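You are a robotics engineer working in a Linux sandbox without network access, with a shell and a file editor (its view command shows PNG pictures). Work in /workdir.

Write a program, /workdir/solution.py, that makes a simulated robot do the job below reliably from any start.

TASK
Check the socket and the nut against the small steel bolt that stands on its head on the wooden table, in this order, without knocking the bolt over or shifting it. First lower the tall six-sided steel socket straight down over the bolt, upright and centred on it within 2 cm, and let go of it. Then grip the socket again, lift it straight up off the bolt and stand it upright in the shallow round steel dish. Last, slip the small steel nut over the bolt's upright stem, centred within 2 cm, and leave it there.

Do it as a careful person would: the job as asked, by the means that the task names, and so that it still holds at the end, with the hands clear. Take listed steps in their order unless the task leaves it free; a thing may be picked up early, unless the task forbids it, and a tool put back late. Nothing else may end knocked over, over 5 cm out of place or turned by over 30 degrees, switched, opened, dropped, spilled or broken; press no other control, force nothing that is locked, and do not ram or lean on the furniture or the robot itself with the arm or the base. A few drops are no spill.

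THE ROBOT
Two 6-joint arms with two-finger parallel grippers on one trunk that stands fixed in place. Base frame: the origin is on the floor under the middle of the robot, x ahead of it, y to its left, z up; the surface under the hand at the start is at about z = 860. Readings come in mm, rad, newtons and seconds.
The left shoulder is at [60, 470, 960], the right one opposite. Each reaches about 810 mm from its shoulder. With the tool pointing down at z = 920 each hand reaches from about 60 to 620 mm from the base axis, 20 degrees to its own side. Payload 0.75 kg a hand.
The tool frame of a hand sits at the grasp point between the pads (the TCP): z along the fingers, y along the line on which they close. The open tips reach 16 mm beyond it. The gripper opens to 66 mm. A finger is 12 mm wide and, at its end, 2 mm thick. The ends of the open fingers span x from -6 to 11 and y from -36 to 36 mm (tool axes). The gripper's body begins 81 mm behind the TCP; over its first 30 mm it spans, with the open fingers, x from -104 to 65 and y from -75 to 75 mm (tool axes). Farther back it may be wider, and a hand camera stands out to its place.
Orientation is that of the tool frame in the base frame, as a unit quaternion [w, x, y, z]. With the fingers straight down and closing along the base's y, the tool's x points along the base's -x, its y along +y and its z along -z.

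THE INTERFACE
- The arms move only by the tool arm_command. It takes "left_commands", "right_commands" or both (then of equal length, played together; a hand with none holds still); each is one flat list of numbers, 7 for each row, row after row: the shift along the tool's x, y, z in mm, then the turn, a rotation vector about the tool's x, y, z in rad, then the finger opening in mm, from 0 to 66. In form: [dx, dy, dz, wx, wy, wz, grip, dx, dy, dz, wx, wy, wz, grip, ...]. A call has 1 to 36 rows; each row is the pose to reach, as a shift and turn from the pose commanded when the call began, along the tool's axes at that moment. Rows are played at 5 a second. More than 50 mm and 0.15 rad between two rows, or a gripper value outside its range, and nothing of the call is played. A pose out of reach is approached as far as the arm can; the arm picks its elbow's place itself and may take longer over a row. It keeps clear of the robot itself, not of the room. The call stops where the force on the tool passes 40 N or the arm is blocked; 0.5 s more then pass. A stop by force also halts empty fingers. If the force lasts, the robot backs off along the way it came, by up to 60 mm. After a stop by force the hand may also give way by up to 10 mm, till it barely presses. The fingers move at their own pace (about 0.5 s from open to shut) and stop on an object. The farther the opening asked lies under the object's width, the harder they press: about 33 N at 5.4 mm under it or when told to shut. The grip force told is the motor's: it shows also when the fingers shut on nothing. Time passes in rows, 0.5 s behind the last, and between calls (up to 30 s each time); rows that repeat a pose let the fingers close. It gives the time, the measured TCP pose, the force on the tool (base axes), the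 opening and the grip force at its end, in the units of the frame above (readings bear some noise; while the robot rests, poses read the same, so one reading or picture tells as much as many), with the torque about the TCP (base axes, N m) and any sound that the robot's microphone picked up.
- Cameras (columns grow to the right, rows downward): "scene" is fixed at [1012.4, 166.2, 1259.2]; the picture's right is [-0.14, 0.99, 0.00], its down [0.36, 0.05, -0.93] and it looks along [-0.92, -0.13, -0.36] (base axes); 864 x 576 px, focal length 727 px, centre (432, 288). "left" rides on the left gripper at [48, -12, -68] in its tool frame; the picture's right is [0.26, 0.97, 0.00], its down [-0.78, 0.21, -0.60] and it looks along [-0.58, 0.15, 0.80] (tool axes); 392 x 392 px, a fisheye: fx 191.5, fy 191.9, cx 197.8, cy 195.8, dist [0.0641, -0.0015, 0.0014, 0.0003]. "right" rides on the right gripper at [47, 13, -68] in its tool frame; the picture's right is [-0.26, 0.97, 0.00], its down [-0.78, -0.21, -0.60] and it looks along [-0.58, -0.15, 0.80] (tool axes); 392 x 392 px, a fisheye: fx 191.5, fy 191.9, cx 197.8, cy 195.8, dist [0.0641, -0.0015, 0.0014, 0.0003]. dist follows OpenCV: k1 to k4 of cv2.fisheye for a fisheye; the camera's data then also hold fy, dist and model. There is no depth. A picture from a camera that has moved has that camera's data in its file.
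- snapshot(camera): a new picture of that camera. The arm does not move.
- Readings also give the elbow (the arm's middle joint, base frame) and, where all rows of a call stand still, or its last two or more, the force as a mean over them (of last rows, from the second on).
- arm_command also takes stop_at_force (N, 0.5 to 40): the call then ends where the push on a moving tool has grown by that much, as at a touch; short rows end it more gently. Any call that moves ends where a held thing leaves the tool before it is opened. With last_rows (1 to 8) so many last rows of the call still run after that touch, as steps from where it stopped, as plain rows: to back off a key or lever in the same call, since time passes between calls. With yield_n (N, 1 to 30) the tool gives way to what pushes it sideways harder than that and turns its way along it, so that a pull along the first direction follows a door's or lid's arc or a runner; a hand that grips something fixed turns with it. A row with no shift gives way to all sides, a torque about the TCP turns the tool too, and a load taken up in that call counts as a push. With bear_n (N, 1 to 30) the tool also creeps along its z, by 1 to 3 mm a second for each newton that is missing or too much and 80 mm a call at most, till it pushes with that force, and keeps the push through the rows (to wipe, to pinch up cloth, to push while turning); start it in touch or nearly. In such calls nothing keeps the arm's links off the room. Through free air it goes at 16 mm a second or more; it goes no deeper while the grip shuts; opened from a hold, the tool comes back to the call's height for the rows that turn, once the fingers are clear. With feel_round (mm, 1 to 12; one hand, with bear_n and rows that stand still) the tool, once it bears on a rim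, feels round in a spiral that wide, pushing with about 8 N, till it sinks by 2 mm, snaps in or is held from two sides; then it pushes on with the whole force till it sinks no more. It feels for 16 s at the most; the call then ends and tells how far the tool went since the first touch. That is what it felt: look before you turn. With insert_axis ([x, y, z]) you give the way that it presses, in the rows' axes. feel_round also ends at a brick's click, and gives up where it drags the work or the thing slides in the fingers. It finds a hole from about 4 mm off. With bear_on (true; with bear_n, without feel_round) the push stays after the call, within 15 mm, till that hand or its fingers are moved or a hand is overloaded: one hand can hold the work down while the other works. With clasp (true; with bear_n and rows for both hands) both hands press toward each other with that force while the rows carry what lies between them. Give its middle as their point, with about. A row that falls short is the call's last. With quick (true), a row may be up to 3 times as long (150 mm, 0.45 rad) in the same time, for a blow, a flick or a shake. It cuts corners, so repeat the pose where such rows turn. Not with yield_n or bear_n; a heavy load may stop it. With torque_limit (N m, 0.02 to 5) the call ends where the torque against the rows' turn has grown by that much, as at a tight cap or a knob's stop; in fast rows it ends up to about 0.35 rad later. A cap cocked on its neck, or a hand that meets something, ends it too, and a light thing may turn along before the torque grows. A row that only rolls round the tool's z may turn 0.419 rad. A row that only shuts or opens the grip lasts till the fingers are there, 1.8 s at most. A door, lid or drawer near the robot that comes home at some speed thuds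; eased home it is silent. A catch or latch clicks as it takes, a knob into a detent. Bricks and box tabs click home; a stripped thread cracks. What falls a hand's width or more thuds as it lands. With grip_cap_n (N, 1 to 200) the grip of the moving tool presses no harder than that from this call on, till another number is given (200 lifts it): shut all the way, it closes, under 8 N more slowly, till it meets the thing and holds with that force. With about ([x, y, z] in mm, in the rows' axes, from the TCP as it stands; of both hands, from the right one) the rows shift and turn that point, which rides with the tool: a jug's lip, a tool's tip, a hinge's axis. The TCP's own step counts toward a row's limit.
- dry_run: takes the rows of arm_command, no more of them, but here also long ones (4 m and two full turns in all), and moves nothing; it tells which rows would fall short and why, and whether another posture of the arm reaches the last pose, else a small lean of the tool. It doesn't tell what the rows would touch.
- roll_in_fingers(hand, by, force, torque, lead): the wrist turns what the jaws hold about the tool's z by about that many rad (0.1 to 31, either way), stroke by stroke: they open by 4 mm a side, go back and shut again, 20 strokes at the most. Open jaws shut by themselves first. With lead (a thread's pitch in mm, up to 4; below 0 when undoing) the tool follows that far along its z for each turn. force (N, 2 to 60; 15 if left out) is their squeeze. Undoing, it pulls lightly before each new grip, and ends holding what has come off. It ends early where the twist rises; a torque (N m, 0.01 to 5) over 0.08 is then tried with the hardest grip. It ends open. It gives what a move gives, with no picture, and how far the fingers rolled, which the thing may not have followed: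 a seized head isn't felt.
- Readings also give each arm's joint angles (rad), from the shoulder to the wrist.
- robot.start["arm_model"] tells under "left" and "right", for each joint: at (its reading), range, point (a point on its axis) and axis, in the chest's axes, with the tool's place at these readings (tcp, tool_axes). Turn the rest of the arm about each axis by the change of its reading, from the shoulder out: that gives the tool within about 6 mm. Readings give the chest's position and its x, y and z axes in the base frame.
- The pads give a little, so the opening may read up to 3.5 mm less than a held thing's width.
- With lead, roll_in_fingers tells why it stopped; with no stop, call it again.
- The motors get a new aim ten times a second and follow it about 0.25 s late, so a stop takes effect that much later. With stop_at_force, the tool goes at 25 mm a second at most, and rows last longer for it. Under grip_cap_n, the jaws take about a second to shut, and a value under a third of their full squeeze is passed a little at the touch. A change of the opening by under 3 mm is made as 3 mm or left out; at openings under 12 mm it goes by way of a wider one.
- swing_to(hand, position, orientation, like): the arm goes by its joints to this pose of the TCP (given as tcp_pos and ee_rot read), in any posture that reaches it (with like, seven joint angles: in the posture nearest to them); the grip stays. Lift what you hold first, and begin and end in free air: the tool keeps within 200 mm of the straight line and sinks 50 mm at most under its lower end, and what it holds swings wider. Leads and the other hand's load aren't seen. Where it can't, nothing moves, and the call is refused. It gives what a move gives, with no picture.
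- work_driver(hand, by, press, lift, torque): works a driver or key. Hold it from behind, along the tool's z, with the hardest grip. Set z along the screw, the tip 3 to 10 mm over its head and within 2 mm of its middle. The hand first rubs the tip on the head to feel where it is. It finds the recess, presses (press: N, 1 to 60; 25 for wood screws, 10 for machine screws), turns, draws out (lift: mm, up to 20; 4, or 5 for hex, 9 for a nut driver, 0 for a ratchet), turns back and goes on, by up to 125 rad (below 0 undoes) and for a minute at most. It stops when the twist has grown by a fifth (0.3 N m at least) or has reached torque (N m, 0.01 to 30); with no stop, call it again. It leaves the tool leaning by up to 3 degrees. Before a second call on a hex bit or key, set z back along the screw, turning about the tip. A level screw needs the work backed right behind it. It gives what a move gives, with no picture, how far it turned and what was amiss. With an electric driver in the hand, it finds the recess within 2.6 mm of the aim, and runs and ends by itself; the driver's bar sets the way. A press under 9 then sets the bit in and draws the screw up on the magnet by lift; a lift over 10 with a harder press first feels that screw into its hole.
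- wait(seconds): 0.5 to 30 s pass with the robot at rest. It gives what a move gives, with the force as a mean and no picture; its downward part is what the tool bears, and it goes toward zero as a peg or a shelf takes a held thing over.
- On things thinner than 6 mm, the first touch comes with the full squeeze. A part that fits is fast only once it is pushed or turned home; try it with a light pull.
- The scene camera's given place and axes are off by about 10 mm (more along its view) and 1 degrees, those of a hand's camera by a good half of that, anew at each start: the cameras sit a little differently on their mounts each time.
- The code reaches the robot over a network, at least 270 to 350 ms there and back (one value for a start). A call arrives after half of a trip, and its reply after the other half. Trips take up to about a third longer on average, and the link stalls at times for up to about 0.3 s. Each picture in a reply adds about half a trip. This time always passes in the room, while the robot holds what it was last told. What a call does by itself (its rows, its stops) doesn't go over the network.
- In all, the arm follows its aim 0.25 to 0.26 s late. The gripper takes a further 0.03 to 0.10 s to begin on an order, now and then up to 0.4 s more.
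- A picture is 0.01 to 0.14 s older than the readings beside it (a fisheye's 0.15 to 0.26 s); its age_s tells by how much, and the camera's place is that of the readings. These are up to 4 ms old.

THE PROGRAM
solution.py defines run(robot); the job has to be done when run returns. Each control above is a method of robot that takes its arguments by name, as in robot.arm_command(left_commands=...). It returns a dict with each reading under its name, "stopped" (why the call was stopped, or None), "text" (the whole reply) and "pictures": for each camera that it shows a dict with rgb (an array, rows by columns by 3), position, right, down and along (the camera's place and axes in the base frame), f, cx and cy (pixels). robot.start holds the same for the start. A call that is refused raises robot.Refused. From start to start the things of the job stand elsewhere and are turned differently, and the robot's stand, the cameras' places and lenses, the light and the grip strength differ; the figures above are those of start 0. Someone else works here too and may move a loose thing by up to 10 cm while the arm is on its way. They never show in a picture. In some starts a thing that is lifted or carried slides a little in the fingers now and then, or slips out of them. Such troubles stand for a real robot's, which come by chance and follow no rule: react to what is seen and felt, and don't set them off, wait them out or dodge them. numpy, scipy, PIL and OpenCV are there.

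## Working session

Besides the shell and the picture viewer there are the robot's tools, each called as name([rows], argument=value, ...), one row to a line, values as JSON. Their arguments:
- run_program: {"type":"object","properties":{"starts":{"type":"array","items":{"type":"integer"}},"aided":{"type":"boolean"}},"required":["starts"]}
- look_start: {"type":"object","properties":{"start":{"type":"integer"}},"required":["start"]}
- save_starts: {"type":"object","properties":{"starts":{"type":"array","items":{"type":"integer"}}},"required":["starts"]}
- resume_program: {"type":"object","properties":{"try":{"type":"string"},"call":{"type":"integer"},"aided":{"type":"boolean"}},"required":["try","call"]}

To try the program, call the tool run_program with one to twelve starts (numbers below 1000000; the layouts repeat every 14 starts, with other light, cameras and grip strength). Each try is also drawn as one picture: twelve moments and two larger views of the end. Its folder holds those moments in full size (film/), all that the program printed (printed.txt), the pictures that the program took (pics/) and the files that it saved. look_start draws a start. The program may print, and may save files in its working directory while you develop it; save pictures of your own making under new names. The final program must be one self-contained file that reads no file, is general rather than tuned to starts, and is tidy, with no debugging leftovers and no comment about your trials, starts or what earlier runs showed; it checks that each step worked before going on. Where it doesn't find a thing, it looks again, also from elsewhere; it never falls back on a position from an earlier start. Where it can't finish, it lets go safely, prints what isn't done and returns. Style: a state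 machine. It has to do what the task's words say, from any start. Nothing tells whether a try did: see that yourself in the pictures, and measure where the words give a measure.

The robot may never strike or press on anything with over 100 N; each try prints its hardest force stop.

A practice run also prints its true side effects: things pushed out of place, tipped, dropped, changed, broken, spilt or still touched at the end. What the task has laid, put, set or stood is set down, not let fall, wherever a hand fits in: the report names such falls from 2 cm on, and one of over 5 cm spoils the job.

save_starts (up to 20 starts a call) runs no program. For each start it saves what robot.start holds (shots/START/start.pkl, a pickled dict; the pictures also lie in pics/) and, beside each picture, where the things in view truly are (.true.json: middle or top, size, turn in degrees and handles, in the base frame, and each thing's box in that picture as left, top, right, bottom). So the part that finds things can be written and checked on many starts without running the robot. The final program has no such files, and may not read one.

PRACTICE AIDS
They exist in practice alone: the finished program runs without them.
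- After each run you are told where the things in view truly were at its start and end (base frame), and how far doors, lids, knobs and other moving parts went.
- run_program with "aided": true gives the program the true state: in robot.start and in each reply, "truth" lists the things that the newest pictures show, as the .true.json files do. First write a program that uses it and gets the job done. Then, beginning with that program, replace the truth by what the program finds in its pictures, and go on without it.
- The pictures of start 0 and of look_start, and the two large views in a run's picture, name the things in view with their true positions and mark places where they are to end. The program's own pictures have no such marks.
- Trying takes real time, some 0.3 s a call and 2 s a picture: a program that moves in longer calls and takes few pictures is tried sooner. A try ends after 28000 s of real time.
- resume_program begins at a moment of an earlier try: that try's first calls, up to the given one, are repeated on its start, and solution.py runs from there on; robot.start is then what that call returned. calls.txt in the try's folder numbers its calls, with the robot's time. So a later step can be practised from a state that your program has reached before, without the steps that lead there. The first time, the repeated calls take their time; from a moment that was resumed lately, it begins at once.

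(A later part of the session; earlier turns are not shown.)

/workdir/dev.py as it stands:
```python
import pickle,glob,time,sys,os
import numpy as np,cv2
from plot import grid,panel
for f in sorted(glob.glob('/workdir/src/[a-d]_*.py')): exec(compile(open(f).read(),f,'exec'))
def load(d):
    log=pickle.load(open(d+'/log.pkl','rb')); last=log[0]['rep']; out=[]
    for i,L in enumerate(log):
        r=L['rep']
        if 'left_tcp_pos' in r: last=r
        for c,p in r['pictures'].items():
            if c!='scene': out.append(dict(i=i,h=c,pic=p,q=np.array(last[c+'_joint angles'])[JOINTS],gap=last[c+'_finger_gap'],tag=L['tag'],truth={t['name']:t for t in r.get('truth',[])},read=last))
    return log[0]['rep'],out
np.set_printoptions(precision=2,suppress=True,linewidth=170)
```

```bash
cd /workdir && cat src/b_survey.py src/d_arm.py src/rec.py src/z_dev.py
```

```text
# ---------------------------------------------------------------- where the hand truly is

# The outline of a fingertip as the hand camera sees it, in the tool's axes, y counted from the pad.
FINGER = np.array([[18.4, 17.0, -25.0], [9.9, -0.1, 16.0], [0.2, -0.6, 15.0], [-13.6, 3.1, -25.0]])


class View:
    """A picture of a hand camera, with the camera's pose over the table."""

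    def __init__(self, picture, lens, q, gap, pose):
        self.lens, self.q, self.gap, self.pose = lens, q, gap, pose
        rgb = np.asarray(picture["rgb"], np.float32)
        self.image, self.grey = blur(rgb, 0.6), np.log(rgb.mean(2) + 8)
        self.free = (lens.all_rays[..., 2] > 0.5).astype(np.uint8)      # where the room is in sight
        self.wood, self.located = self.free, False

    def project(self, points):
        return self.lens.project(self.pose.inner(points))

    def cast(self, rays, z=TABLE_Z):
        """Where rays of the camera meet the level z."""
        rays = rays @ self.pose.R.T
        return self.pose.p + rays * ((z - self.pose.p[2]) / np.minimum(rays[..., 2:], -1e-3))

    def height(self):
        return self.pose.p[2] - TABLE_Z

    def shows(self, pixels):
        """Which of these places lie inside the picture and clear of the fingers."""
        return sample(self.free, pixels.reshape(1, -1, 2), cv2.INTER_NEAREST).reshape(pixels.shape[:-1]) > 0

    def cover(self, mask, points, margin):
        """Clears in the mask what the hull of these points hides."""
        if (self.pose.inner(points)[:, 2] > 0).all():
            hull = cv2.convexHull(self.project(points).round().astype(np.int32))
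            cv2.fillConvexPoly(mask, hull, 0)
            cv2.polylines(mask, [hull], True, 0, 2 * margin + 1)

    def hide_fingers(self, mount):
        front, tip, heel, back = FINGER + [0, self.gap / 2, 0]
        corners = [[45, front[1] + 70, -40], front + [10, 8, -10], front, tip, heel, back, back + [-50, -2, -45]]
        line = pieces(corners, 6, 0.0).reshape(-1, 3)
        for side in (1, -1):
            outline = self.lens.project(mount.inner(line * [1, side, 1]))
            beyond = self.lens.centre + [[side * 400, 400], [side * 400, 0]]
            outline = np.vstack([outline, beyond]).round().astype(np.int32)
            cv2.fillPoly(self.free, [outline], 0)
            cv2.polylines(self.free, [outline], True, 0, 5)

    def find_wood(self):
        """Marks the pixels that show the bare table: those of its prevailing colour."""
        colour = blur(np.log(self.image + 8), 0.8)
        traits = [colour.mean(2), colour[..., 0] - colour[..., 2],
                  colour[..., 1] - (colour[..., 0] + colour[..., 2]) / 2]
        slope = self.lens.all_rays @ self.pose.R[2]
        usable = (self.free > 0) & (slope < -0.3)
        warm = usable & (traits[1] > 0.15) & (traits[0] > np.log(45))
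        if warm.sum() < 500:
            self.wood = np.zeros_like(self.free)
            return
        light, warmth, green = [t - np.median(t[warm]) for t in traits]
        wood = usable & (abs(warmth) < 0.18) & (abs(green) < 0.06) & (light > -0.6) & (light < 0.5)
        wood = cv2.morphologyEx(wood.astype(np.uint8), cv2.MORPH_CLOSE, np.ones((5, 5), np.uint8))
        self.wood = cv2.erode(wood, np.ones((7, 7), np.uint8))


def grain(image, mask, sigma):
    """The fine pattern of an image inside a mask, without its shading and with even contrast."""
    def mean(values, s):
        return blur(values * mask, s) / (blur(mask, s) + 1e-3)
    mask = mask.astype(np.float32)
    image = image - (image * mask).sum() / (mask.sum() + 1e-6)
    pattern = mean(image, sigma) - mean(image, 3 * sigma)
    return pattern / np.sqrt(mean(pattern * pattern, 6 * sigma) + 1e-5) * mask


class Tie:
    """Spots of the table's grain that two views share."""

    PATCH = 20

    def __init__(self, a, b, sigma):
        self.a, self.b = a, b = (a, b) if a.height() > b.height() else (b, a)
        where = b.project(a.cast(a.lens.all_rays))
        mask = a.wood & sample(b.wood, where, cv2.INTER_NEAREST)
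        first = grain(a.grey, mask, sigma)
        second = grain(sample(b.grey, where, cv2.INTER_CUBIC), mask, sigma)
        mask = cv2.erode(mask, np.ones((5, 5), np.uint8)).astype(np.float32)
        n = self.PATCH
        rows, columns = mask.shape[0] // n, mask.shape[1] // n

        def total(values):
            return (values * mask)[:rows * n, :columns * n].reshape(rows, n, columns, n).sum((1, 3)).ravel()
        g, h = np.gradient(first)[::-1], np.gradient(second)[::-1]
        area = total(1.0)
        likeness = total(first * second) / np.sqrt(total(first ** 2) * total(second ** 2) + 1e-6)
        H = np.array([[total(g[i] * h[j] + g[j] * h[i]) / 2 for j in (0, 1)] for i in (0, 1)]).transpose(2, 0, 1)
        pull = np.array([total((g[i] + h[i]) / 2 * (first - second)) for i in (0, 1)]).T
        noise = total((first - second) ** 2) / (area + 1) + 0.02
        middle = np.array([total(a.lens.pixels[..., i]) for i in (0, 1)]).T / (area[:, None] + 1e-6)
        self.overlap = int((area > n * n / 2).sum())
        keep = (area > n * n / 2) & (likeness > 0.4)
        strength, directions = np.linalg.eigh(H[keep])
        strength = np.maximum(strength, 1e-3)
        shift = np.clip(np.einsum("nij,ni->nj", directions, pull[keep]) / strength, -3 * sigma, 3 * sigma)
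        spread = np.sqrt(noise[keep, None] * 10 * sigma ** 2 / strength + 0.05 ** 2)
        middle = middle[keep]
        self.ray_a = a.lens.rays(middle)
        self.ray_b = unit(b.pose.inner(a.cast(a.lens.rays(middle + np.einsum("nij,nj->ni", directions, shift)))))
        per_ray = np.stack([a.lens.project(self.ray_a + 1e-4 * e) - a.lens.project(self.ray_a - 1e-4 * e)
                            for e in np.eye(3)], -1) / 2e-4
        self.weight = (directions / spread[:, None, :]).transpose(0, 2, 1) @ per_ray

    def equations(self):
        """The spots' misfits, weighted against outliers, and their change with both poses."""
        spots = self.b.cast(self.ray_b)
        from_a, from_b = spots - self.a.pose.p, spots - self.b.pose.p
        G = self.weight @ self.a.pose.R.T / np.linalg.norm(from_a, axis=1)[:, None, None]
        misfit = np.einsum("nij,nj->ni", G, from_a)
        G = G - misfit[:, :, None] * (from_a / (from_a ** 2).sum(1, keepdims=True))[:, None]
        onto = G.copy()
        onto[:, :, 2] -= np.einsum("nij,nj->ni", G, from_b) / from_b[:, 2:]
        J = np.concatenate([-G, np.cross(G, from_a[:, None]), onto, -np.cross(onto, from_b[:, None])], -1)
        size = (misfit ** 2).sum(1)
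        trust = 1 / np.sqrt(1 + size / max(4.0, 2 * np.median(size)))
        return (misfit * trust[:, None]).ravel(), (J * trust[:, None, None]).reshape(-1, 12)


class Survey:
    """Locates one hand's camera over the table from the wood's grain, picture by picture,
    and learns from that how the arm's true pose differs from its readings."""

    # joint offsets (6), give of the joints under their load (3), shift and turn of the camera's mount (6)
    SPREAD = np.r_[[0.025] * 6, [0.006] * 3, [5.0] * 3, [0.008] * 3]
    SCATTER = np.r_[[0.4] * 3, [0.0015] * 3]

    def __init__(self, kinematics, picture):
        self.kin, self.lens = kinematics, Lens(picture)
        self.given_mount = kinematics.tool.inverse() * picture_pose(picture)
        self.errors, self.expected = np.zeros(len(self.SPREAD)), np.zeros(len(self.SPREAD))
        self.spread = self.SPREAD.copy()
        self.views, self.ties = [], []
        self.seen_mount = None          # the camera's pose in the tool's axes, as the fingertips show it

    def mount(self):
        return self.given_mount + self.errors[9:]

    def loads(self, q):
        """How far the hand stands out from each bending joint: a measure of that joint's load."""
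        tool, axes, points = self.kin.chain(q)
        loads = np.zeros((6, 3))
        for column, (joint, lever) in enumerate(((1, 500.0), (2, 400.0), (4, 100.0))):
            loads[joint, column] = np.cross(tool.outer(-80 * UP) - points[joint], -UP) @ axes[joint] / lever
        return loads

    def true_angles(self, q):
        return q + self.errors[:6] + self.loads(q) @ self.errors[6:9]

    def modelled(self, q):
        return self.kin.pose(self.true_angles(q)) * self.mount()

    def camera(self, q):
        """The camera's pose at the joint readings q: the model, put right by the latest view."""
        if not self.views:
            return self.modelled(q)
        latest = self.views[-1]
        return self.modelled(q) + (latest.pose - self.modelled(latest.q))

    def tool(self, q):
        return self.camera(q) * (self.seen_mount or self.mount()).inverse()

    def find_fingers(self, view):
        """Works out how the camera sits on the hand from the outline of the open fingers."""
        corners = FINGER + [0, view.gap / 2, 0]
        wire = np.concatenate([pieces(corners[:2], 6, 0.05), pieces(corners[1:3], 2, 0.2),
                               pieces(corners[2:], 5, 0.05)])
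        wire = np.concatenate([wire[:, ::-1], wire * [1, -1, 1]])
        shifts = lattice(*[np.arange(-18.0, 19.0, 2.0)] * 3)
        ends = self.lens.project(self.given_mount.inner(wire - shifts[:, None, None]))
        score = np.clip(edge_score(blur(np.log(view.image + 8), 1.9), ends, True), -0.05, 0.08).mean(1)

        def outline(x):
            return [(view.image, self.lens.project((self.given_mount + x).inner(wire)), True, np.ones(len(wire), bool))]
        x, met = fit_outline(outline, np.r_[shifts[score.argmax()], 0, 0, 0], [6.0] * 3 + [0.006] * 3, (5, 4, 3, 2, 2))
        if met > 0.85:
            self.seen_mount = self.given_mount + x
            self.expected[9:], self.spread[9:] = x, [0.7] * 3 + [0.003] * 3

    def adjust(self, ties, rounds):
        """Least squares over all camera poses and the arm's errors."""
        n = 6 * len(self.views)
        slots = {id(view): np.arange(6) + 6 * i for i, view in enumerate(self.views)}
        own = np.arange(len(self.errors)) + n
        for _ in range(rounds):
            H, g = np.zeros((own[-1] + 1,) * 2), np.zeros(own[-1] + 1)

            def add(misfit, J, slot):
                H[np.ix_(slot, slot)] += J.T @ J
                g[slot] += J.T @ misfit
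            add((self.errors - self.expected) / self.spread, np.diag(1 / self.spread), own)
            for view in self.views:
                q = self.true_angles(view.q)
                tool, J = self.kin.pose(q), self.kin.jacobian(q, self.mount().p)
                J = np.hstack([np.eye(6), -J, -J @ self.loads(view.q), -np.kron(np.eye(2), tool.R)])
                add((view.pose - tool * self.mount()) / self.SCATTER, J / self.SCATTER[:, None],
                    np.r_[slots[id(view)], own])
            for tie in ties:
                add(*tie.equations(), np.r_[slots[id(tie.a)], slots[id(tie.b)]])
            step = -np.linalg.solve(H, g)
            self.errors += step[n:]
            for view in self.views:
                view.pose = view.pose + step[slots[id(view)]]

    def slide_into_place(self, view, other):
        """Shifts a new view to where its grain matches that of an earlier one; gives the match's strength."""
        cell = max(view.height(), other.height()) / 150
        middle = sum(v.cast(unit(np.array([0.0, -0.45, 1.0]))) for v in (view, other)) / 2
        steps = (np.arange(256) - 128) * cell
        plane = middle + np.dstack(np.meshgrid(steps, steps) + (np.zeros((256, 256)),))

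        def spectra(v):
            where = v.project(plane)
            mask = sample(v.wood, where, cv2.INTER_NEAREST).astype(np.float32)
            pattern = grain(sample(v.grey, where), mask, 1.2)
            whitened = np.gradient(pattern, axis=0)
            return np.fft.rfft2(pattern), np.fft.rfft2(whitened / (whitened.std() + 1e-6) * pattern.std()), np.fft.rfft2(mask)
        fixed, start, reach, best = spectra(other), view.pose, min(int(20 / cell), 40), (0.0, view.pose)
        for lift in np.array([0, -0.02, 0.02, -0.04, 0.04]) * view.height():
            view.pose = start + UP * lift
            plain, fine, area = [np.roll(np.fft.irfft2(f * m.conj()), (reach, reach), (0, 1))[:2 * reach + 1, :2 * reach + 1]
                                 for f, m in zip(fixed, spectra(view))]
            score = (plain + fine) / 2 / (area + 1000)
            row, column = np.unravel_index(score.argmax(), score.shape)
            if score.max() > best[0]:
                best = score.max(), view.pose + [(column - reach) * cell, (row - reach) * cell, 0]
        view.pose = best[1]
        return best[0]

    def partners(self, view):
        """Up to four earlier views near this one, from different places."""
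        def distance(other):
            return np.linalg.norm(other.pose.p - view.pose.p) / min(other.height(), view.height())
        chosen = []
        for other in sorted(self.views, key=distance):
            if all(np.linalg.norm(other.pose.p - c.pose.p) > 0.25 * c.height() for c in chosen):
                chosen.append(other)
        return chosen[:4]

    def add(self, picture, q, gap, bodies=()):
        """Takes in a picture made at rest and locates it; `bodies` are the hulls of things known to be there."""
        view = View(picture, self.lens, q, gap, self.camera(q))
        if self.seen_mount is None and gap > 45:
            self.find_fingers(view)
        if self.seen_mount is not None:
            view.hide_fingers(self.seen_mount)
        view.find_wood()
        for body in bodies:
            view.cover(view.wood, body, 4)
        partners = self.partners(view)
        self.views.append(view)
        if not partners:
            return view
        before = self.errors.copy(), [v.pose for v in self.views]
        if self.slide_into_place(view, partners[0]) < 0.15:
            view.pose = before[1][-1]
        for sigma, count in ((2.0, 1), (1.5, 2), (1.1, 4), (1.1, 4)):
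            ties = [Tie(view, other, sigma) for other in partners[:count]]
            overlap = sum(tie.overlap for tie in ties)
            ties = [tie for tie in ties if len(tie.ray_a) >= 8]
            self.adjust(self.ties + ties, 2)
        view.located = sum(len(tie.ray_a) for tie in ties) >= max(12, 0.4 * overlap)
        if view.located:
            self.ties += ties
        else:
            self.errors = before[0]
            for v, pose in zip(self.views, before[1]):
                v.pose = pose
        return view


class Ground:
    """How high the clutter on the table may stand: space is empty where the table was seen through it.
    A view shows the table where its grain is that of another view."""

    CORNER, FINE, CELL = np.array([100.0, -500.0]), 1.25, 10.0
    SIZE = (700, 1000)

    def __init__(self):
        xs, ys = [start + np.arange(0.0, size, self.FINE) for start, size in zip(self.CORNER, self.SIZE)]
        self.table = lattice(xs, ys, [TABLE_Z]).reshape(len(xs), len(ys), 3)
        levels = TABLE_Z + np.arange(0.0, 200.0, self.CELL)
        self.points = lattice(xs[::8], ys[::8], levels).reshape(-1, len(levels), 3)
        self.empty = np.zeros(self.points.shape[:2], bool)
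        self.patterns = []

    def add(self, view):
        where = view.project(self.table)
        wood = sample(view.wood, where, cv2.INTER_NEAREST)
        pattern, bare = grain(sample(view.grey, where), wood, 1.0), np.zeros_like(wood)
        power = blur(pattern ** 2, 5) + 0.15
        for eye, other, other_power in self.patterns[:5] + self.patterns[5:][-3:]:
            if np.linalg.norm(eye - view.pose.p) > 35:
                alike = (blur(pattern * other, 5) > 0.5 * np.sqrt(power * other_power)).astype(np.uint8)
                alike = cv2.morphologyEx(alike, cv2.MORPH_OPEN, np.ones((13, 13), np.uint8))
                self.carve(eye, alike)
                bare |= alike
        self.carve(view.pose.p, bare)
        self.patterns.append((view.pose.p, pattern, power))

    def carve(self, eye, bare):
        rays = self.points - eye
        spots = eye[:2] + rays[..., :2] * (TABLE_Z - eye[2]) / np.minimum(rays[..., 2:], -1e-3)
        self.empty |= sample(bare, (spots - self.CORNER)[..., ::-1] / self.FINE, cv2.INTER_NEAREST) > 0

    def clear(self, shape, pose):
        """Notes that nothing but this thing of the job stands there."""
        self.empty[across(self.points[:, 0], pose.p) < shape.radius + 25] = True

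    def heights(self, places):
        """The height of each cell, a cell wider than seen, with these things of the job at their places."""
        heights = np.cumprod(~self.empty, axis=1).sum(1) * self.CELL
        cells = self.points[:, 0]
        heights[cells[:, 0] < np.percentile(cells[self.empty[:, 0], 0], 1) + self.CELL] = 0.0    # before the table's edge
        for shape, pose in places.items():
            near = across(cells, pose.p) < shape.radius + self.CELL
            heights[near] = np.maximum(heights[near], pose.p[2] - TABLE_Z + shape.height)
        return cv2.dilate(heights.reshape(int(self.SIZE[0] / self.CELL), -1), np.ones((3, 3), np.uint8))

    def open_spot(self, heights, near):
        """The nearest place on the table with room around it."""
        table = self.empty[:, 0].reshape(heights.shape) & (heights == 0)
        room = cv2.distanceTransform(table.astype(np.uint8), cv2.DIST_L2, 5).ravel() * self.CELL
        return self.points[np.argmin(across(self.points[:, 0], near) + 10 * np.maximum(45 - room, 0)), 0]

    def under(self, heights, points):
        """The level of whatever stands under each point."""
        cell = np.round((points[..., :2] - self.CORNER) / self.CELL).astype(int)
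        cell = np.clip(cell, 0, np.array(heights.shape) - 1)
        return TABLE_Z + heights[cell[..., 0], cell[..., 1]]


# ---------------------------------------------------------------- moving one arm

class Trouble(Exception):
    """A step did not work."""


class Slipped(Trouble):
    """The held thing has left the fingers."""


class Lost(Trouble):
    """A thing is not seen where it should be."""

    def __init__(self, shape):
        super().__init__(f"the {shape.name} is not seen where it was expected")
        self.shape = shape


class OutOfReach(Trouble):
    """This arm cannot do it."""


class Arm:
    """Moves one hand to true poses over the table.

    Friction makes each joint rest up to `play` short of its aim, about a mean `lag`.
    Both are tracked from the readings and put onto the aims beforehand."""

    PLAY = np.array([2.3, 19.0, 7.0, 1.5, 1.8, 2.3]) / 1000
    LAG = np.array([0.0, -11.0, 2.0, 0.0, -3.0, 0.0]) / 1000
    NOISE = np.array([2.5, 4.0, 5.0, 3.0, 4.0, 3.0]) / 1000          # of the motors' aims, anew at each move

    def __init__(self, robot, hand):
        self.robot, self.hand = robot, hand
        self.kin = Kinematics(robot.start, hand)
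        self.survey = Survey(self.kin, robot.start["pictures"][hand])
        self.read(robot.start)
        self.aim, self.grip = self.q.copy(), 66.0
        self.friction = np.column_stack([self.LAG, self.PLAY])
        self.doubt = np.array([np.diag([0.003, play / 4]) ** 2 for play in self.PLAY])

    def read(self, reply):
        w, x, y, z = reply[self.hand + "_ee_rot"]
        tool = Pose(reply[self.hand + "_tcp_pos"], Rotation.from_quat([x, y, z, w]).as_matrix())
        self.q = self.kin.fuse(tool, np.array(reply[self.hand + "_joint angles"])[JOINTS], 0.0008)
        self.gap = reply[self.hand + "_finger_gap"]

    def tool(self):
        return self.survey.tool(self.q)

    def angles_for(self, goal, near=None):
        return self.kin.solve(goal, self.q if near is None else near, self.survey.tool)

    def play(self, rows):
        try:
            reply = self.robot.arm_command(**{self.hand + "_commands": [float(v) for v in rows]})
        except self.robot.Refused as refusal:
            raise OutOfReach(f"a move of the {self.hand} arm was refused: {refusal}")
        self.read(reply)
        if reply["stopped"]:
            self.aim = self.q.copy()
            kind = Slipped if "left the tool" in reply["stopped"] else Trouble
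            raise kind(f"the {self.hand} arm {reply['stopped']}")

    def send(self, aims):
        """Plays rows that take the motors' aims through these joint angles."""
        start = self.kin.pose(self.aim).inverse()
        rows = []
        for aim in aims:
            step = start * self.kin.pose(aim)
            rows += [*step.p, *turn_vector(step.R), self.grip]
        self.play(rows)
        self.aim = aims[-1]

    def follow(self, path, rest=True, free=True):
        """Takes the joints along the path. In free air it learns their friction from where they end."""
        lag, play = self.friction.T
        before, aims = self.q, []
        for last, q in zip([before] + path, path):
            side = np.clip((q - last) / (0.08 * play), -1, 1)
            aims.append(q + lag + side * play)
        push = aims[-1]
        self.send(aims + [push] * 2 + [path[-1] + lag] * rest)
        moved = self.q - before
        self.doubt[:, 0, 0] += 0.0004 ** 2 + (0.005 * np.linalg.norm(moved)) ** 2
        for j in np.flatnonzero(free & (abs(side) == 1)):
            row = np.array([1.0, side[j]])
            surprise = push[j] - self.q[j] - row @ self.friction[j]
            if surprise * side[j] > 0 or abs(moved[j]) > 0.15 * play[j]:
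                gain = self.doubt[j] @ row / (row @ self.doubt[j] @ row + self.NOISE[j] ** 2)
                self.friction[j] += gain * surprise
                self.doubt[j] -= np.outer(gain, row @ self.doubt[j])
        self.friction[:, 1] = np.clip(self.friction[:, 1], self.PLAY / 3, self.PLAY * 2)

    def travel(self, goal, pace=30.0):
        """Goes to the goal in a straight line, `pace` mm a row, easing in and out."""
        start = self.tool()
        way = goal - start
        count = int(1.5 * max(np.linalg.norm(way[:3]) / pace, np.linalg.norm(way[3:]) / 0.1)) + 1
        path, q = [], self.q
        for share in np.arange(1, count + 1) / count:
            q = self.angles_for(start + way * share * share * (3 - 2 * share), q)
            if q is None:
                raise OutOfReach(f"the {self.hand} hand cannot reach {goal.p.round()}")
            path.append(q)
        for first in range(0, count, 32):
            self.follow(path[first:first + 32])

    def nudge(self, step, free=True):
        """Turns some joints a little, while friction holds the others."""
        self.follow([self.q + step * min(1.0, 0.03 / (abs(step).max() + 1e-9))], False, free)

    def set_fingers(self, *openings):
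        """Takes the fingers through these openings with the arm at rest."""
        self.grip = openings[-1]
        self.play([v for opening in openings for v in (0, 0, 0, 0, 0, 0, opening)])

    def snapshot(self):
        return self.robot.snapshot(camera=self.hand)["pictures"][self.hand]


class Recorder:
    def __init__(s, robot):
        s.r, s.start, s.Refused, s.tag = robot, robot.start, robot.Refused, None
        s.log = [dict(name='start', args={}, rep=robot.start, tag=None)]
        s.known = {}; s.see(robot.start)
    def see(s, rep):
        for t in rep.get('truth', []): s.known[t['name']] = t
    def __getattr__(s, name):
        def call(**kw):
            rep = getattr(s.r, name)(**kw); s.log.append(dict(name=name, args=kw, rep=rep, tag=s.tag)); s.see(rep); return rep
        return call
    def save(s):
        import pickle
        pickle.dump(s.log, open('log.pkl', 'wb'))
np.set_printoptions(precision=2, suppress=True, linewidth=200)
def note(*a):
    def f(v):
        try: return np.round(np.array(v)*([1,1,1,1000,1000,1000] if np.shape(v)==(6,) else 1),2) if isinstance(v,(np.ndarray,float,tuple)) else v
        except Exception: return v
    print(*map(f,a),file=NOTES,flush=True)
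NOTES=open('notes.txt','w')
NAMES={SOCKET:'deep plug socket',NUT:'nut',BOLT:'bolt',DISH:'parts dish'}
def note_state(job,state):
    r=job.hands[0].robot; r.tag=state.__name__
    note('==',state.__name__,len(r.log),job.hand and job.hand.hand,[(k[:4],[int(c) for c in t['centre']],t['tilt']) for k,t in r.known.items() if k in NAMES.values()])


def run(robot):
    robot = Recorder(robot)
    try: Job(robot).run()
    finally: robot.save()
```

```bash
cd /workdir && cat src/a_geom.py replay.py t_held.py unp.py; ls; ls runs | tail -20
```

```text
import cv2
import numpy as np
from scipy.ndimage import maximum_filter1d
from scipy.spatial.transform import Rotation

TABLE_Z = 860.0
UP = np.array([0.0, 0.0, 1.0])
JOINTS = [0, 1, 3, 4, 5, 6]          # the six real ones among the seven joint readings


# ---------------------------------------------------------------- geometry

def turn(vector):
    return Rotation.from_rotvec(vector).as_matrix()


def turn_vector(matrix):
    return Rotation.from_matrix(matrix).as_rotvec()


def unit(v):
    return v / np.linalg.norm(v, axis=-1, keepdims=True)


def wrap(angle, period=2 * np.pi):
    return (angle + period / 2) % period - period / 2


class Pose:
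    """A frame: its origin p and the matrix R whose columns are its axes."""

    def __init__(self, p, R):
        self.p, self.R = np.array(p, float), np.array(R, float)

    @staticmethod
    def from_axes(p, axes):
        return Pose(p, Rotation.from_matrix(np.array(axes, float).T).as_matrix())

    def __mul__(self, other):
        return Pose(self.p + self.R @ other.p, self.R @ other.R)

    def __sub__(self, other):
        """Shift and turn, along the outer axes, that take `other` to this pose."""
        return np.r_[self.p - other.p, turn_vector(self.R @ other.R.T)]

    def __add__(self, step):
        step = np.asarray(step, float)
        return Pose(self.p + step[:3], turn(step[3:]) @ self.R if len(step) > 3 else self.R)

    def inverse(self):
        return Pose(-self.R.T @ self.p, self.R.T)

    def outer(self, points):
        return points @ self.R.T + self.p

    def inner(self, points):
        return (points - self.p) @ self.R


def pointing(azimuth, lean):
    """The tool's axes with the fingers down, leaning by `lean` toward the azimuth, and closing across it."""
    return turn(UP * azimuth) @ turn([0.0, np.pi - lean, 0.0])


def standing(foot, yaw):
    return Pose(foot, turn(UP * yaw))


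def heading(vector):
    return np.arctan2(vector[1], vector[0])


def across(a, b):
    """The level distance between two places."""
    return np.linalg.norm((a - b)[..., :2], axis=-1)


class Kinematics:
    """The chain of one arm, as the robot describes it."""

    def __init__(self, start, hand):
        model = start["arm_model"][hand]
        chest = Pose.from_axes(np.round(start["chest position"]), start["chest axes"])
        self.at = np.array(model["at"])[JOINTS]
        self.limits = np.array(model["range"])[JOINTS]
        self.points = chest.outer(np.array(model["point"])[JOINTS])
        self.axes = unit(np.array(model["axis"])[JOINTS] @ chest.R.T)
        self.tool = chest * Pose.from_axes(model["tcp"], model["tool_axes"])
        self.shoulder = self.points[1]

    def chain(self, q):
        """The tool's pose and the joints' axes and points at the angles q."""
        link, axes, points = Pose(np.zeros(3), np.eye(3)), [], []
        for axis, point, R in zip(self.axes, self.points, turn(self.axes * (q - self.at)[:, None])):
            axes.append(link.R @ axis)
            points.append(link.outer(point))
            link = link * Pose(point - R @ point, R)
        return link * self.tool, np.array(axes), np.array(points)

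    def pose(self, q):
        return self.chain(q)[0]

    def jacobian(self, q, point=np.zeros(3)):
        """How a point of the tool shifts and turns with each joint."""
        tool, axes, points = self.chain(q)
        return np.vstack([np.cross(axes, tool.outer(point) - points).T, axes.T])

    def solve(self, goal, q, forward=None):
        """Joint angles near q that bring the tool to the goal; None where it is out of reach."""
        forward, q = forward or self.pose, np.array(q, float)
        for _ in range(60):
            miss = goal - forward(q)
            if np.abs(miss[:3]).max() < 0.01 and np.abs(miss[3:]).max() < 2e-5:
                return q
            step = np.linalg.lstsq(self.jacobian(q), miss, rcond=None)[0]
            q = np.clip(q + step * min(1.0, 0.3 / np.abs(step).max()), *self.limits.T)
        return None

    def fuse(self, tool, q, turn_noise):
        """The joint angles that agree best with their coarse readings q and the read tool pose."""
        weight = np.r_[[10.0] * 3, [1 / turn_noise] * 3]
        A = np.vstack([self.jacobian(q) * weight[:, None], np.eye(6) / 0.0008])
        return q + np.linalg.lstsq(A, np.r_[(tool - self.pose(q)) * weight, np.zeros(6)], rcond=None)[0]


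class Lens:
    """The fisheye of a hand camera."""

    def __init__(self, picture):
        self.f = np.array([picture["f"], picture["fy"]])
        self.centre = np.array([picture["cx"], picture["cy"]]) - 0.5
        self.k = np.array(picture["dist"])
        rows, columns = np.shape(picture["rgb"])[:2]
        self.pixels = np.dstack(np.meshgrid(np.arange(columns), np.arange(rows))).astype(float)
        self.all_rays = self.rays(self.pixels).astype(np.float32)

    def stretch(self, angle):
        a = angle * angle
        return 1 + a * (self.k[0] + a * (self.k[1] + a * (self.k[2] + a * self.k[3])))

    def project(self, points):
        r = np.hypot(points[..., 0], points[..., 1]) + 1e-9
        angle = np.arctan2(r, points[..., 2])
        return points[..., :2] * (angle * self.stretch(angle) / r)[..., None] * self.f + self.centre

    def rays(self, pixels):
        m = (pixels - self.centre) / self.f
        r = np.linalg.norm(m, axis=-1, keepdims=True) + 1e-9
        angle = r
        for _ in range(10):
            angle = r / self.stretch(angle)
        return np.concatenate([m * np.sin(angle) / r, np.cos(angle)], -1)


def blur(image, sigma):
    return cv2.GaussianBlur(image, (0, 0), sigma)


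def sample(image, pixels, how=cv2.INTER_LINEAR):
    """The image at these places (an array of rows by columns by 2)."""
    return cv2.remap(image, pixels.astype(np.float32), None, how)


def picture_pose(picture):
    return Pose.from_axes(picture["position"], [picture["right"], picture["down"], picture["along"]])
"""replay(run_dir, hook): runs the run's own copy of the program (or solution.py) against the logged replies"""
import pickle,os,sys,numpy as np,cv2
from plot import grid
class End(BaseException): pass
class Replay:
    class Refused(Exception): pass
    def __init__(s,d): s.log=pickle.load(open(d+'/log.pkl','rb')); s.start=s.log[0]['rep']; s.k=0
    def __getattr__(s,name):
        def call(**kw):
            s.k+=1
            if s.k>=len(s.log) or s.log[s.k]['name']!=name: raise End
            return s.log[s.k]['rep']
        return call
def program(path):
    G={'__name__':'x'}; cwd=os.getcwd(); src=open(path).read(); os.chdir('/tmp'); exec(compile(src,path,'exec'),G); os.chdir(cwd); return G
def replay(d,G):
    r=Replay(d); job=G['Job'](G['Recorder'](r)); G['R']=r
    try: job.run()
    except End: pass
    return job
def draw(parts,size=220):
    out=[]; H=size/2
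    for im,e,_,ok in parts:
        c=e.mean((0,1)); r=max(20,abs(e-c).max()*1.4); k=H/r; A=np.array([[k,0,H-k*c[0]],[0,k,H-k*c[1]]])
        o=cv2.warpAffine(im[...,::-1].copy(),A,(size,size),flags=cv2.INTER_CUBIC); o=np.clip(255*(np.maximum(o,0)/np.percentile(o,99))**0.7,0,255).astype(np.uint8)
        for p,g in zip(e,ok):
            if g: cv2.line(o,*[tuple(np.round((A@np.r_[q,1])*16).astype(int)) for q in p],(0,255,0),1,cv2.LINE_AA,4)
        out.append(o)
    return out
np.set_printoptions(precision=2,suppress=True,linewidth=170)
from replay import *
d=sys.argv[1]; G=program(d+'/solution.py'); T=[]; B=[]; S=[]
def truth():
    return G['JOB'].robot.known
A=G['Arm']; send=A.send
def hook(self,*a,**k):
    send(self,*a,**k)
    if self.load is G['NUT'] and 'nut' in {t['name'] for t in G['R'].log[G['R'].k]['rep']['truth']}:
        P=self.tool()*self.held; T.append((G['R'].k,P.outer(np.array([0,0,4.75])),truth()['nut']['centre'],np.arctan2(P.R[1,0],P.R[0,0])))
A.send=hook
def pack(v): return dict(image=v.image,free=v.free,cam=(v.pose.p,v.pose.R),gap=v.gap,lens=v.lens.__dict__|{'pixels':0,'all_rays':0})
me=G['measure']
def hook2(shape,views,near,radius):
    r=me(shape,views,near,radius); B.append((G['R'].k,shape.name,r[0].p.copy(),truth()[G['NAMES'][shape]]['centre'],r[1],[pack(v) for v in views],r[0].R)); return r
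G['measure']=hook2
mh=G['measure_held']
def hook3(shape,view,tool,held,*a):
    h,met=mh(shape,view,tool,held,*a); S.append(dict(view=pack(view),tool=(tool.p,tool.R),before=(held.p,held.R),held=(h.p,h.R),k=G['R'].k,met=met,name=shape.name)); return h,met
G['measure_held']=hook3
G['note']=lambda *a:0
os.chdir('/tmp'); r=Replay('/workdir/'+d); G['R']=r; G['JOB']=G['Job'](G['Recorder'](r))
try: G['JOB'].run()
except End: pass
pickle.dump((T,B,S),open('/tmp/held_%s.pkl'%d[5:],'wb'))
from dev import *
from replay import draw
def unpack(s):
    v=View.__new__(View); L=Lens.__new__(Lens); L.__dict__=s['lens']; v.lens=L; v.image=s['image']; v.free=s['free']; v.pose=Pose(*s['cam']); v.gap=s['gap']; return v
if __name__=='__main__':
  ims=[]
  for d in ('018_start1','016_start4','016_start7','016_start8'):
    T,B,S=pickle.load(open('/tmp/held_%s.pkl'%d,'rb'))
    b=[b for b in B if b[1]=='bolt' and len(b[5])==3][0]
    ims+=draw([outline_in(unpack(v),BOLT,Pose(b[2],b[6])) for v in b[5]],290)
    for s in (S[0],S[4]):
        v=unpack(s['view']); P=Pose(*s['tool'])*Pose(*s['held']); ends,_,ok=NUT.edges(P.inner(v.pose.p))
        ims+=draw([(v.image,v.project(P.outer(ends)),0,ok)],290)
  grid(ims,5,'pics/a.png')
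an1.py
an2.py
an3.py
an4.py
an5.py
boltset.py
build.sh
cache
dev.py
exp1.py
exp10.py
exp11.py
exp12.py
exp13.py
exp14.py
exp15.py
exp16.py
exp2.py
exp3.py
exp5.py
exp6.py
exp7.py
exp8.py
exp9.py
explib.py
kin.py
notes.txt
pics
plot.py
rep.py
replay.py
runs
shots
solution.py
src
start0
summ.py
surveys.py
t_b.py
t_bias.py
t_dims.py
t_dip.py
t_find.py
t_fing.py
t_first.py
t_ground.py
t_head.py
t_head2.py
t_head3.py
t_held.py
t_lens.py
t_log.py
t_mask.py
t_n2.py
t_n3.py
t_n4.py
t_nudge.py
t_pics.py
t_post.py
t_scan.py
t_slip.py
t_things.py
t_vo.py
t_wood.py
t_x.py
t_yaw.py
t_yaw2.py
unp.py
vis0.py
016_start4
016_start7
016_start8
017_start1
018_start1
018_start7
019_start1
019_start10
019_start9
020_start1
020_start10
020_start9
021_start1
021_start10
021_start9
022_start1
022_start10
022_start9
023_start1
023_start2
```

```bash
cd /workdir && cat t_pics.py dev.py boltset.py surveys.py; grep -n "==\|TROUBLE\|confirm\|spot" runs/023_start1/notes.txt | cut -c1-190 | head -50
```

```text
from dev import *
d=sys.argv[1]; h=sys.argv[2]; a,b=int(sys.argv[3]),int(sys.argv[4])
st,P=load(d); P=[p for p in P if p['h']==h]; print(len(P),[(k,p['i'],p['tag'],p['gap']) for k,p in enumerate(P)][a:b])
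grid([np.ascontiguousarray(p['pic']['rgb'][...,::-1]) for p in P[a:b]],4,'pics/a.png')
import pickle,glob,time,sys,os
import numpy as np,cv2
from plot import grid,panel
for f in sorted(glob.glob('/workdir/src/[a-d]_*.py')): exec(compile(open(f).read(),f,'exec'))
def load(d):
    log=pickle.load(open(d+'/log.pkl','rb')); last=log[0]['rep']; out=[]
    for i,L in enumerate(log):
        r=L['rep']
        if 'left_tcp_pos' in r: last=r
        for c,p in r['pictures'].items():
            if c!='scene': out.append(dict(i=i,h=c,pic=p,q=np.array(last[c+'_joint angles'])[JOINTS],gap=last[c+'_finger_gap'],tag=L['tag'],truth={t['name']:t for t in r.get('truth',[])},read=last))
    return log[0]['rep'],out
np.set_printoptions(precision=2,suppress=True,linewidth=170)
import sys,glob
from unp import *
def make():
    sets=[]
    for f in sorted(glob.glob('/tmp/held_*.pkl')):
        T,B,S=pickle.load(open(f,'rb')); d=f[10:-4]
        log=pickle.load(open(f'runs/{d}/log.pkl','rb'))
        def tr(k,name):
            for e in log[k::-1]:
                for t in e['rep'].get('truth',[]):
                    if t['name']==name: return t['yaw']
        seen=set()
        for b in B:
            key=tuple(np.round(b[5][0]['cam'][0],2))
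            if b[1]=='bolt' and len(b[5])==3 and b[4]>0.5 and key not in seen and len(seen)<3:
                seen.add(key); sets.append((d,b[2],np.radians(tr(b[0],'bolt')),b[5]))
    pickle.dump(sets,open('/tmp/bolts.pkl','wb'))
if __name__=='__main__':
    make(); sets=pickle.load(open('/tmp/bolts.pkl','rb')); print(len(sets)); ims=[]; names=set()
    for d,p,yaw,vs in sets:
        if d in names or d in('018_start1','022_start1'): continue
        names.add(d); P=standing(p,yaw); v=unpack(vs[2 if len(names)%2 else 1])
        e=v.project(P.outer(np.concatenate([pieces(hexagon(16,0.),1,0.),pieces(hexagon(16,6.3),1,0.)])))
        ims.append((draw([(v.image,e,0,np.zeros(12,bool))],240)[0],draw([(v.image,e,0,np.ones(12,bool))],240)[0]))
    grid([i[0] for i in ims]+[i[1] for i in ims],len(ims),'pics/a.png')
"""caches the survey views of a run: python surveys.py runs/NNN_startS ..."""
from unp import *
def pack(v): return dict(image=v.image.round().astype(np.uint8),free=v.free,wood=v.wood,cam=(v.pose.p,v.pose.R),gap=v.gap,lens=v.lens.__dict__|{'pixels':0,'all_rays':0},located=v.located)
def unpack2(s):
    v=unpack(s); v.image=s['image'].astype(np.float32); v.wood=s['wood']; v.located=s['located']; v.grey=np.log(v.image.mean(2)+8)
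    L=v.lens; L.pixels=np.dstack(np.meshgrid(np.arange(392),np.arange(392))).astype(float); L.all_rays=L.rays(L.pixels).astype(np.float32); return v
def get(f):
    D=pickle.load(open(f,'rb')); return {h:[unpack2(s) for s in D[h]] for h in ('left','right')},D['truth']
if __name__=='__main__':
  os.makedirs('cache',exist_ok=True)
  for d in sys.argv[1:]:
    start,pics=load(d); D={'truth':{t['name']:t for t in start.get('truth',[])}}
    for h in ('left','right'):
        kin=Kinematics(start,h); S=Survey(kin,start['pictures'][h]); vs=[]
        for p in [p for p in pics if p['h']==h and p['tag']=='survey'][:5]:
            r=p['read']; w,x,y,z=r[h+'_ee_rot']; q=kin.fuse(Pose(r[h+'_tcp_pos'],Rotation.from_quat([x,y,z,w]).as_matrix()),p['q'],0.0008)
            vs.append(S.add(p['pic'],q,p['gap'])); D['truth'].update(p['truth'])
        D[h]=[pack(v) for v in vs]
    pickle.dump(D,open('cache/%s.pkl'%d.split('start')[1],'wb'))
1:== begin 1 None [('deep', [290, 157, 892], 0), ('bolt', [343, 87, 876], 0), ('part', [474, 79, 873], 0), ('nut', [300, -4, 865], 0)]
2:== survey 3 None [('deep', [290, 157, 892], 0), ('bolt', [343, 87, 876], 0), ('part', [474, 79, 873], 0), ('nut', [300, -4, 865], 0)]
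20:== find 26 left [('deep', [290, 157, 892], 0), ('bolt', [343, 87, 876], 0), ('part', [474, 79, 873], 0), ('nut', [300, -4, 865], 0)]
25:spot bolt [344.62  82.81 860.  ] [ 2.85 -1.95  0.  ] [0.75 0.75 0.27 0.33 0.15] [  0.   0.  60. 137.  82.]
30:spot socket [292.18 153.63 860.  ] [ 0.77 -0.78  0.  ] [0.93 0.93 0.38 0.43 0.42] [  0.   0. 112. 106. 103.]
31:== take 37 left [('deep', [290, 157, 892], 0), ('bolt', [343, 87, 876], 0), ('part', [474, 79, 873], 0), ('nut', [300, -4, 865], 0)]
35:confirm socket 1 [292.22 153.51 860.  ] [ 0.04 -0.12  0.  ] 1.0 1.0
37:confirm socket 2 [292.29 153.5  860.  ] [ 0.08 -0.01  0.  ] 1.0 1.0
44:confirm socket 3 [292.4  153.46 860.  ] [ 0.1  -0.04  0.  ] 0.99 0.93
52:== bring 53 left [('deep', [291, 157, 906], 0), ('bolt', [343, 87, 876], 0), ('part', [474, 79, 873], 0), ('nut', [300, -4, 865], 0)]
59:confirm bolt 2 [344.81  82.79 860.  ] [ 0.2  -0.01  0.  ] 0.69 0.84
60:== line_up 59 left [('deep', [320, 62, 938], 0), ('bolt', [343, 87, 876], 0), ('part', [474, 79, 873], 0), ('nut', [300, -4, 865], 0)]
63:confirm bolt 2 [344.84  82.79 860.  ] [ 0.03 -0.01  0.  ] 0.73 0.84
66:confirm bolt 2 [344.85  82.77 860.  ] [ 0.01 -0.02  0.  ] 0.73 0.84
68:== set_down 65 left [('deep', [343, 87, 896], 1), ('bolt', [343, 87, 876], 0), ('part', [474, 79, 873], 0), ('nut', [300, -4, 865], 0)]
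73:== verify 71 left [('deep', [343, 86, 892], 0), ('bolt', [343, 87, 876], 0), ('part', [474, 79, 873], 0), ('nut', [300, -4, 865], 0)]
75:confirm socket 1 [345.28  81.61 860.  ] [-0.08 -0.25  0.  ] 0.92 0.92
76:== find 72 left [('deep', [343, 86, 892], 0), ('bolt', [343, 87, 876], 0), ('part', [474, 79, 873], 0), ('nut', [300, -4, 865], 0)]
81:spot dish [475.95  74.48 860.  ] [4.45 4.98 0.  ] [0.75 0.75 0.17 0.16 0.08] [  0.   0. 139.  28. 130.]
86:spot socket [345.35  81.43 860.  ] [ 0.07 -0.18  0.  ] [0.91 0.91 0.12 0.25 0.17] [  0.   0.  91. 103. 104.]
87:== take 82 left [('deep', [343, 86, 892], 0), ('bolt', [343, 87, 876], 0), ('part', [474, 79, 873], 0), ('nut', [300, -4, 865], 0)]
91:confirm socket 1 [345.32  81.5  860.  ] [-0.03  0.07  0.  ] 0.86 0.86
93:confirm socket 2 [345.33  81.46 860.  ] [ 0.   -0.04  0.  ] 0.91 0.96
99:confirm socket 3 [345.39  81.47 860.  ] [0.07 0.01 0.  ] 0.92 0.93
107:== bring 96 left [('deep', [342, 87, 935], 0), ('bolt', [343, 87, 876], 0), ('part', [474, 79, 873], 0), ('nut', [300, -4, 865], 0)]
114:confirm dish 2 [475.82  74.31 860.  ] [-0.13 -0.17  0.  ] 0.9 0.79
115:== line_up 103 left [('deep', [501, 102, 931], 0), ('bolt', [343, 87, 876], 0), ('part', [474, 79, 873], 0), ('nut', [300, -4, 865], 0)]
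118:confirm dish 2 [475.83  74.32 860.  ] [0.01 0.   0.  ] 0.9 0.79
121:confirm dish 2 [475.85  74.33 860.  ] [0.03 0.01 0.  ] 0.9 0.79
122:== set_down 107 left [('deep', [474, 79, 912], 0), ('bolt', [343, 87, 876], 0), ('part', [474, 79, 873], 0), ('nut', [300, -4, 865], 0)]
127:== verify 113 left [('deep', [474, 79, 896], 0), ('bolt', [343, 87, 876], 0), ('part', [474, 79, 873], 0), ('nut', [300, -4, 865], 0)]
129:confirm socket 1 [475.8   74.24 864.  ] [-0.13 -0.35  0.  ] 0.93 0.93
130:== find 114 left [('deep', [474, 79, 896], 0), ('bolt', [343, 87, 876], 0), ('part', [474, 79, 873], 0), ('nut', [300, -4, 865], 0)]
135:spot bolt [345.29  82.58 860.  ] [ 0.45 -0.18  0.  ] [0.65 0.65 0.35 0.5  0.36] [ 0.  0. 81. 93. 60.]
140:spot nut [301.54  -7.98 860.  ] [4.51 0.99 0.  ] [0.93 0.93 0.23 0.17 0.  ] [  0.   0. 112.  99. 106.]
141:== take 122 left [('deep', [474, 79, 896], 0), ('bolt', [343, 87, 876], 0), ('part', [474, 79, 873], 0), ('nut', [300, -4, 865], 0)]
145:confirm nut 1 [301.82  -7.99 860.  ] [ 0.28 -0.01  0.  ] 0.73 0.73
147:confirm nut 2 [301.89  -7.99 860.  ] [0.07 0.   0.  ] 0.8 0.87
151:confirm nut 3 [301.79  -7.94 860.  ] [-0.1   0.04  0.  ] 0.87 0.83
159:== bring 133 left [('deep', [474, 79, 896], 0), ('bolt', [343, 87, 876], 0), ('part', [474, 79, 873], 0), ('nut', [303, -4, 872], 1)]
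169:confirm bolt 3 [345.41  82.82 860.  ] [0.11 0.24 0.  ] 0.81 0.75
170:== line_up 140 left [('deep', [474, 79, 896], 0), ('bolt', [343, 87, 876], 0), ('part', [474, 79, 873], 0), ('nut', [362, 85, 906], 0)]
173:confirm bolt 3 [345.4   82.85 860.  ] [-0.01  0.03  0.  ] 0.81 0.75
178:== set_down 163 left [('deep', [474, 79, 896], 0), ('bolt', [343, 87, 876], 0), ('part', [474, 79, 873], 0), ('nut', [343, 87, 895], 1)]
185:== verify 171 left [('deep', [474, 79, 896], 0), ('bolt', [343, 88, 876], 0), ('part', [474, 79, 873], 0), ('nut', [343, 88, 871], 0)]
187:confirm nut 1 [345.03  83.33 866.5 ] [-0.1  -0.56  0.  ] 0.48 0.48
188:TROUBLE the nut is not seen where it was expected [348.17  80.13 936.83]
189:== recover 172 left [('deep', [474, 79, 896], 0), ('bolt', [343, 88, 876], 0), ('part', [474, 79, 873], 0), ('nut', [343, 88, 871], 0)]
191:== find 175 left [('deep', [474, 79, 896], 0), ('bolt', [343, 88, 876], 0), ('part', [474, 79, 873], 0), ('nut', [343, 88, 871], 0)]
196:spot bolt [345.12  83.52 860.  ] [-0.28  0.67  0.  ] [0.61 0.59 0.28 0.28 0.3 ] [ 0.  0. 80. 60. 73.]
```

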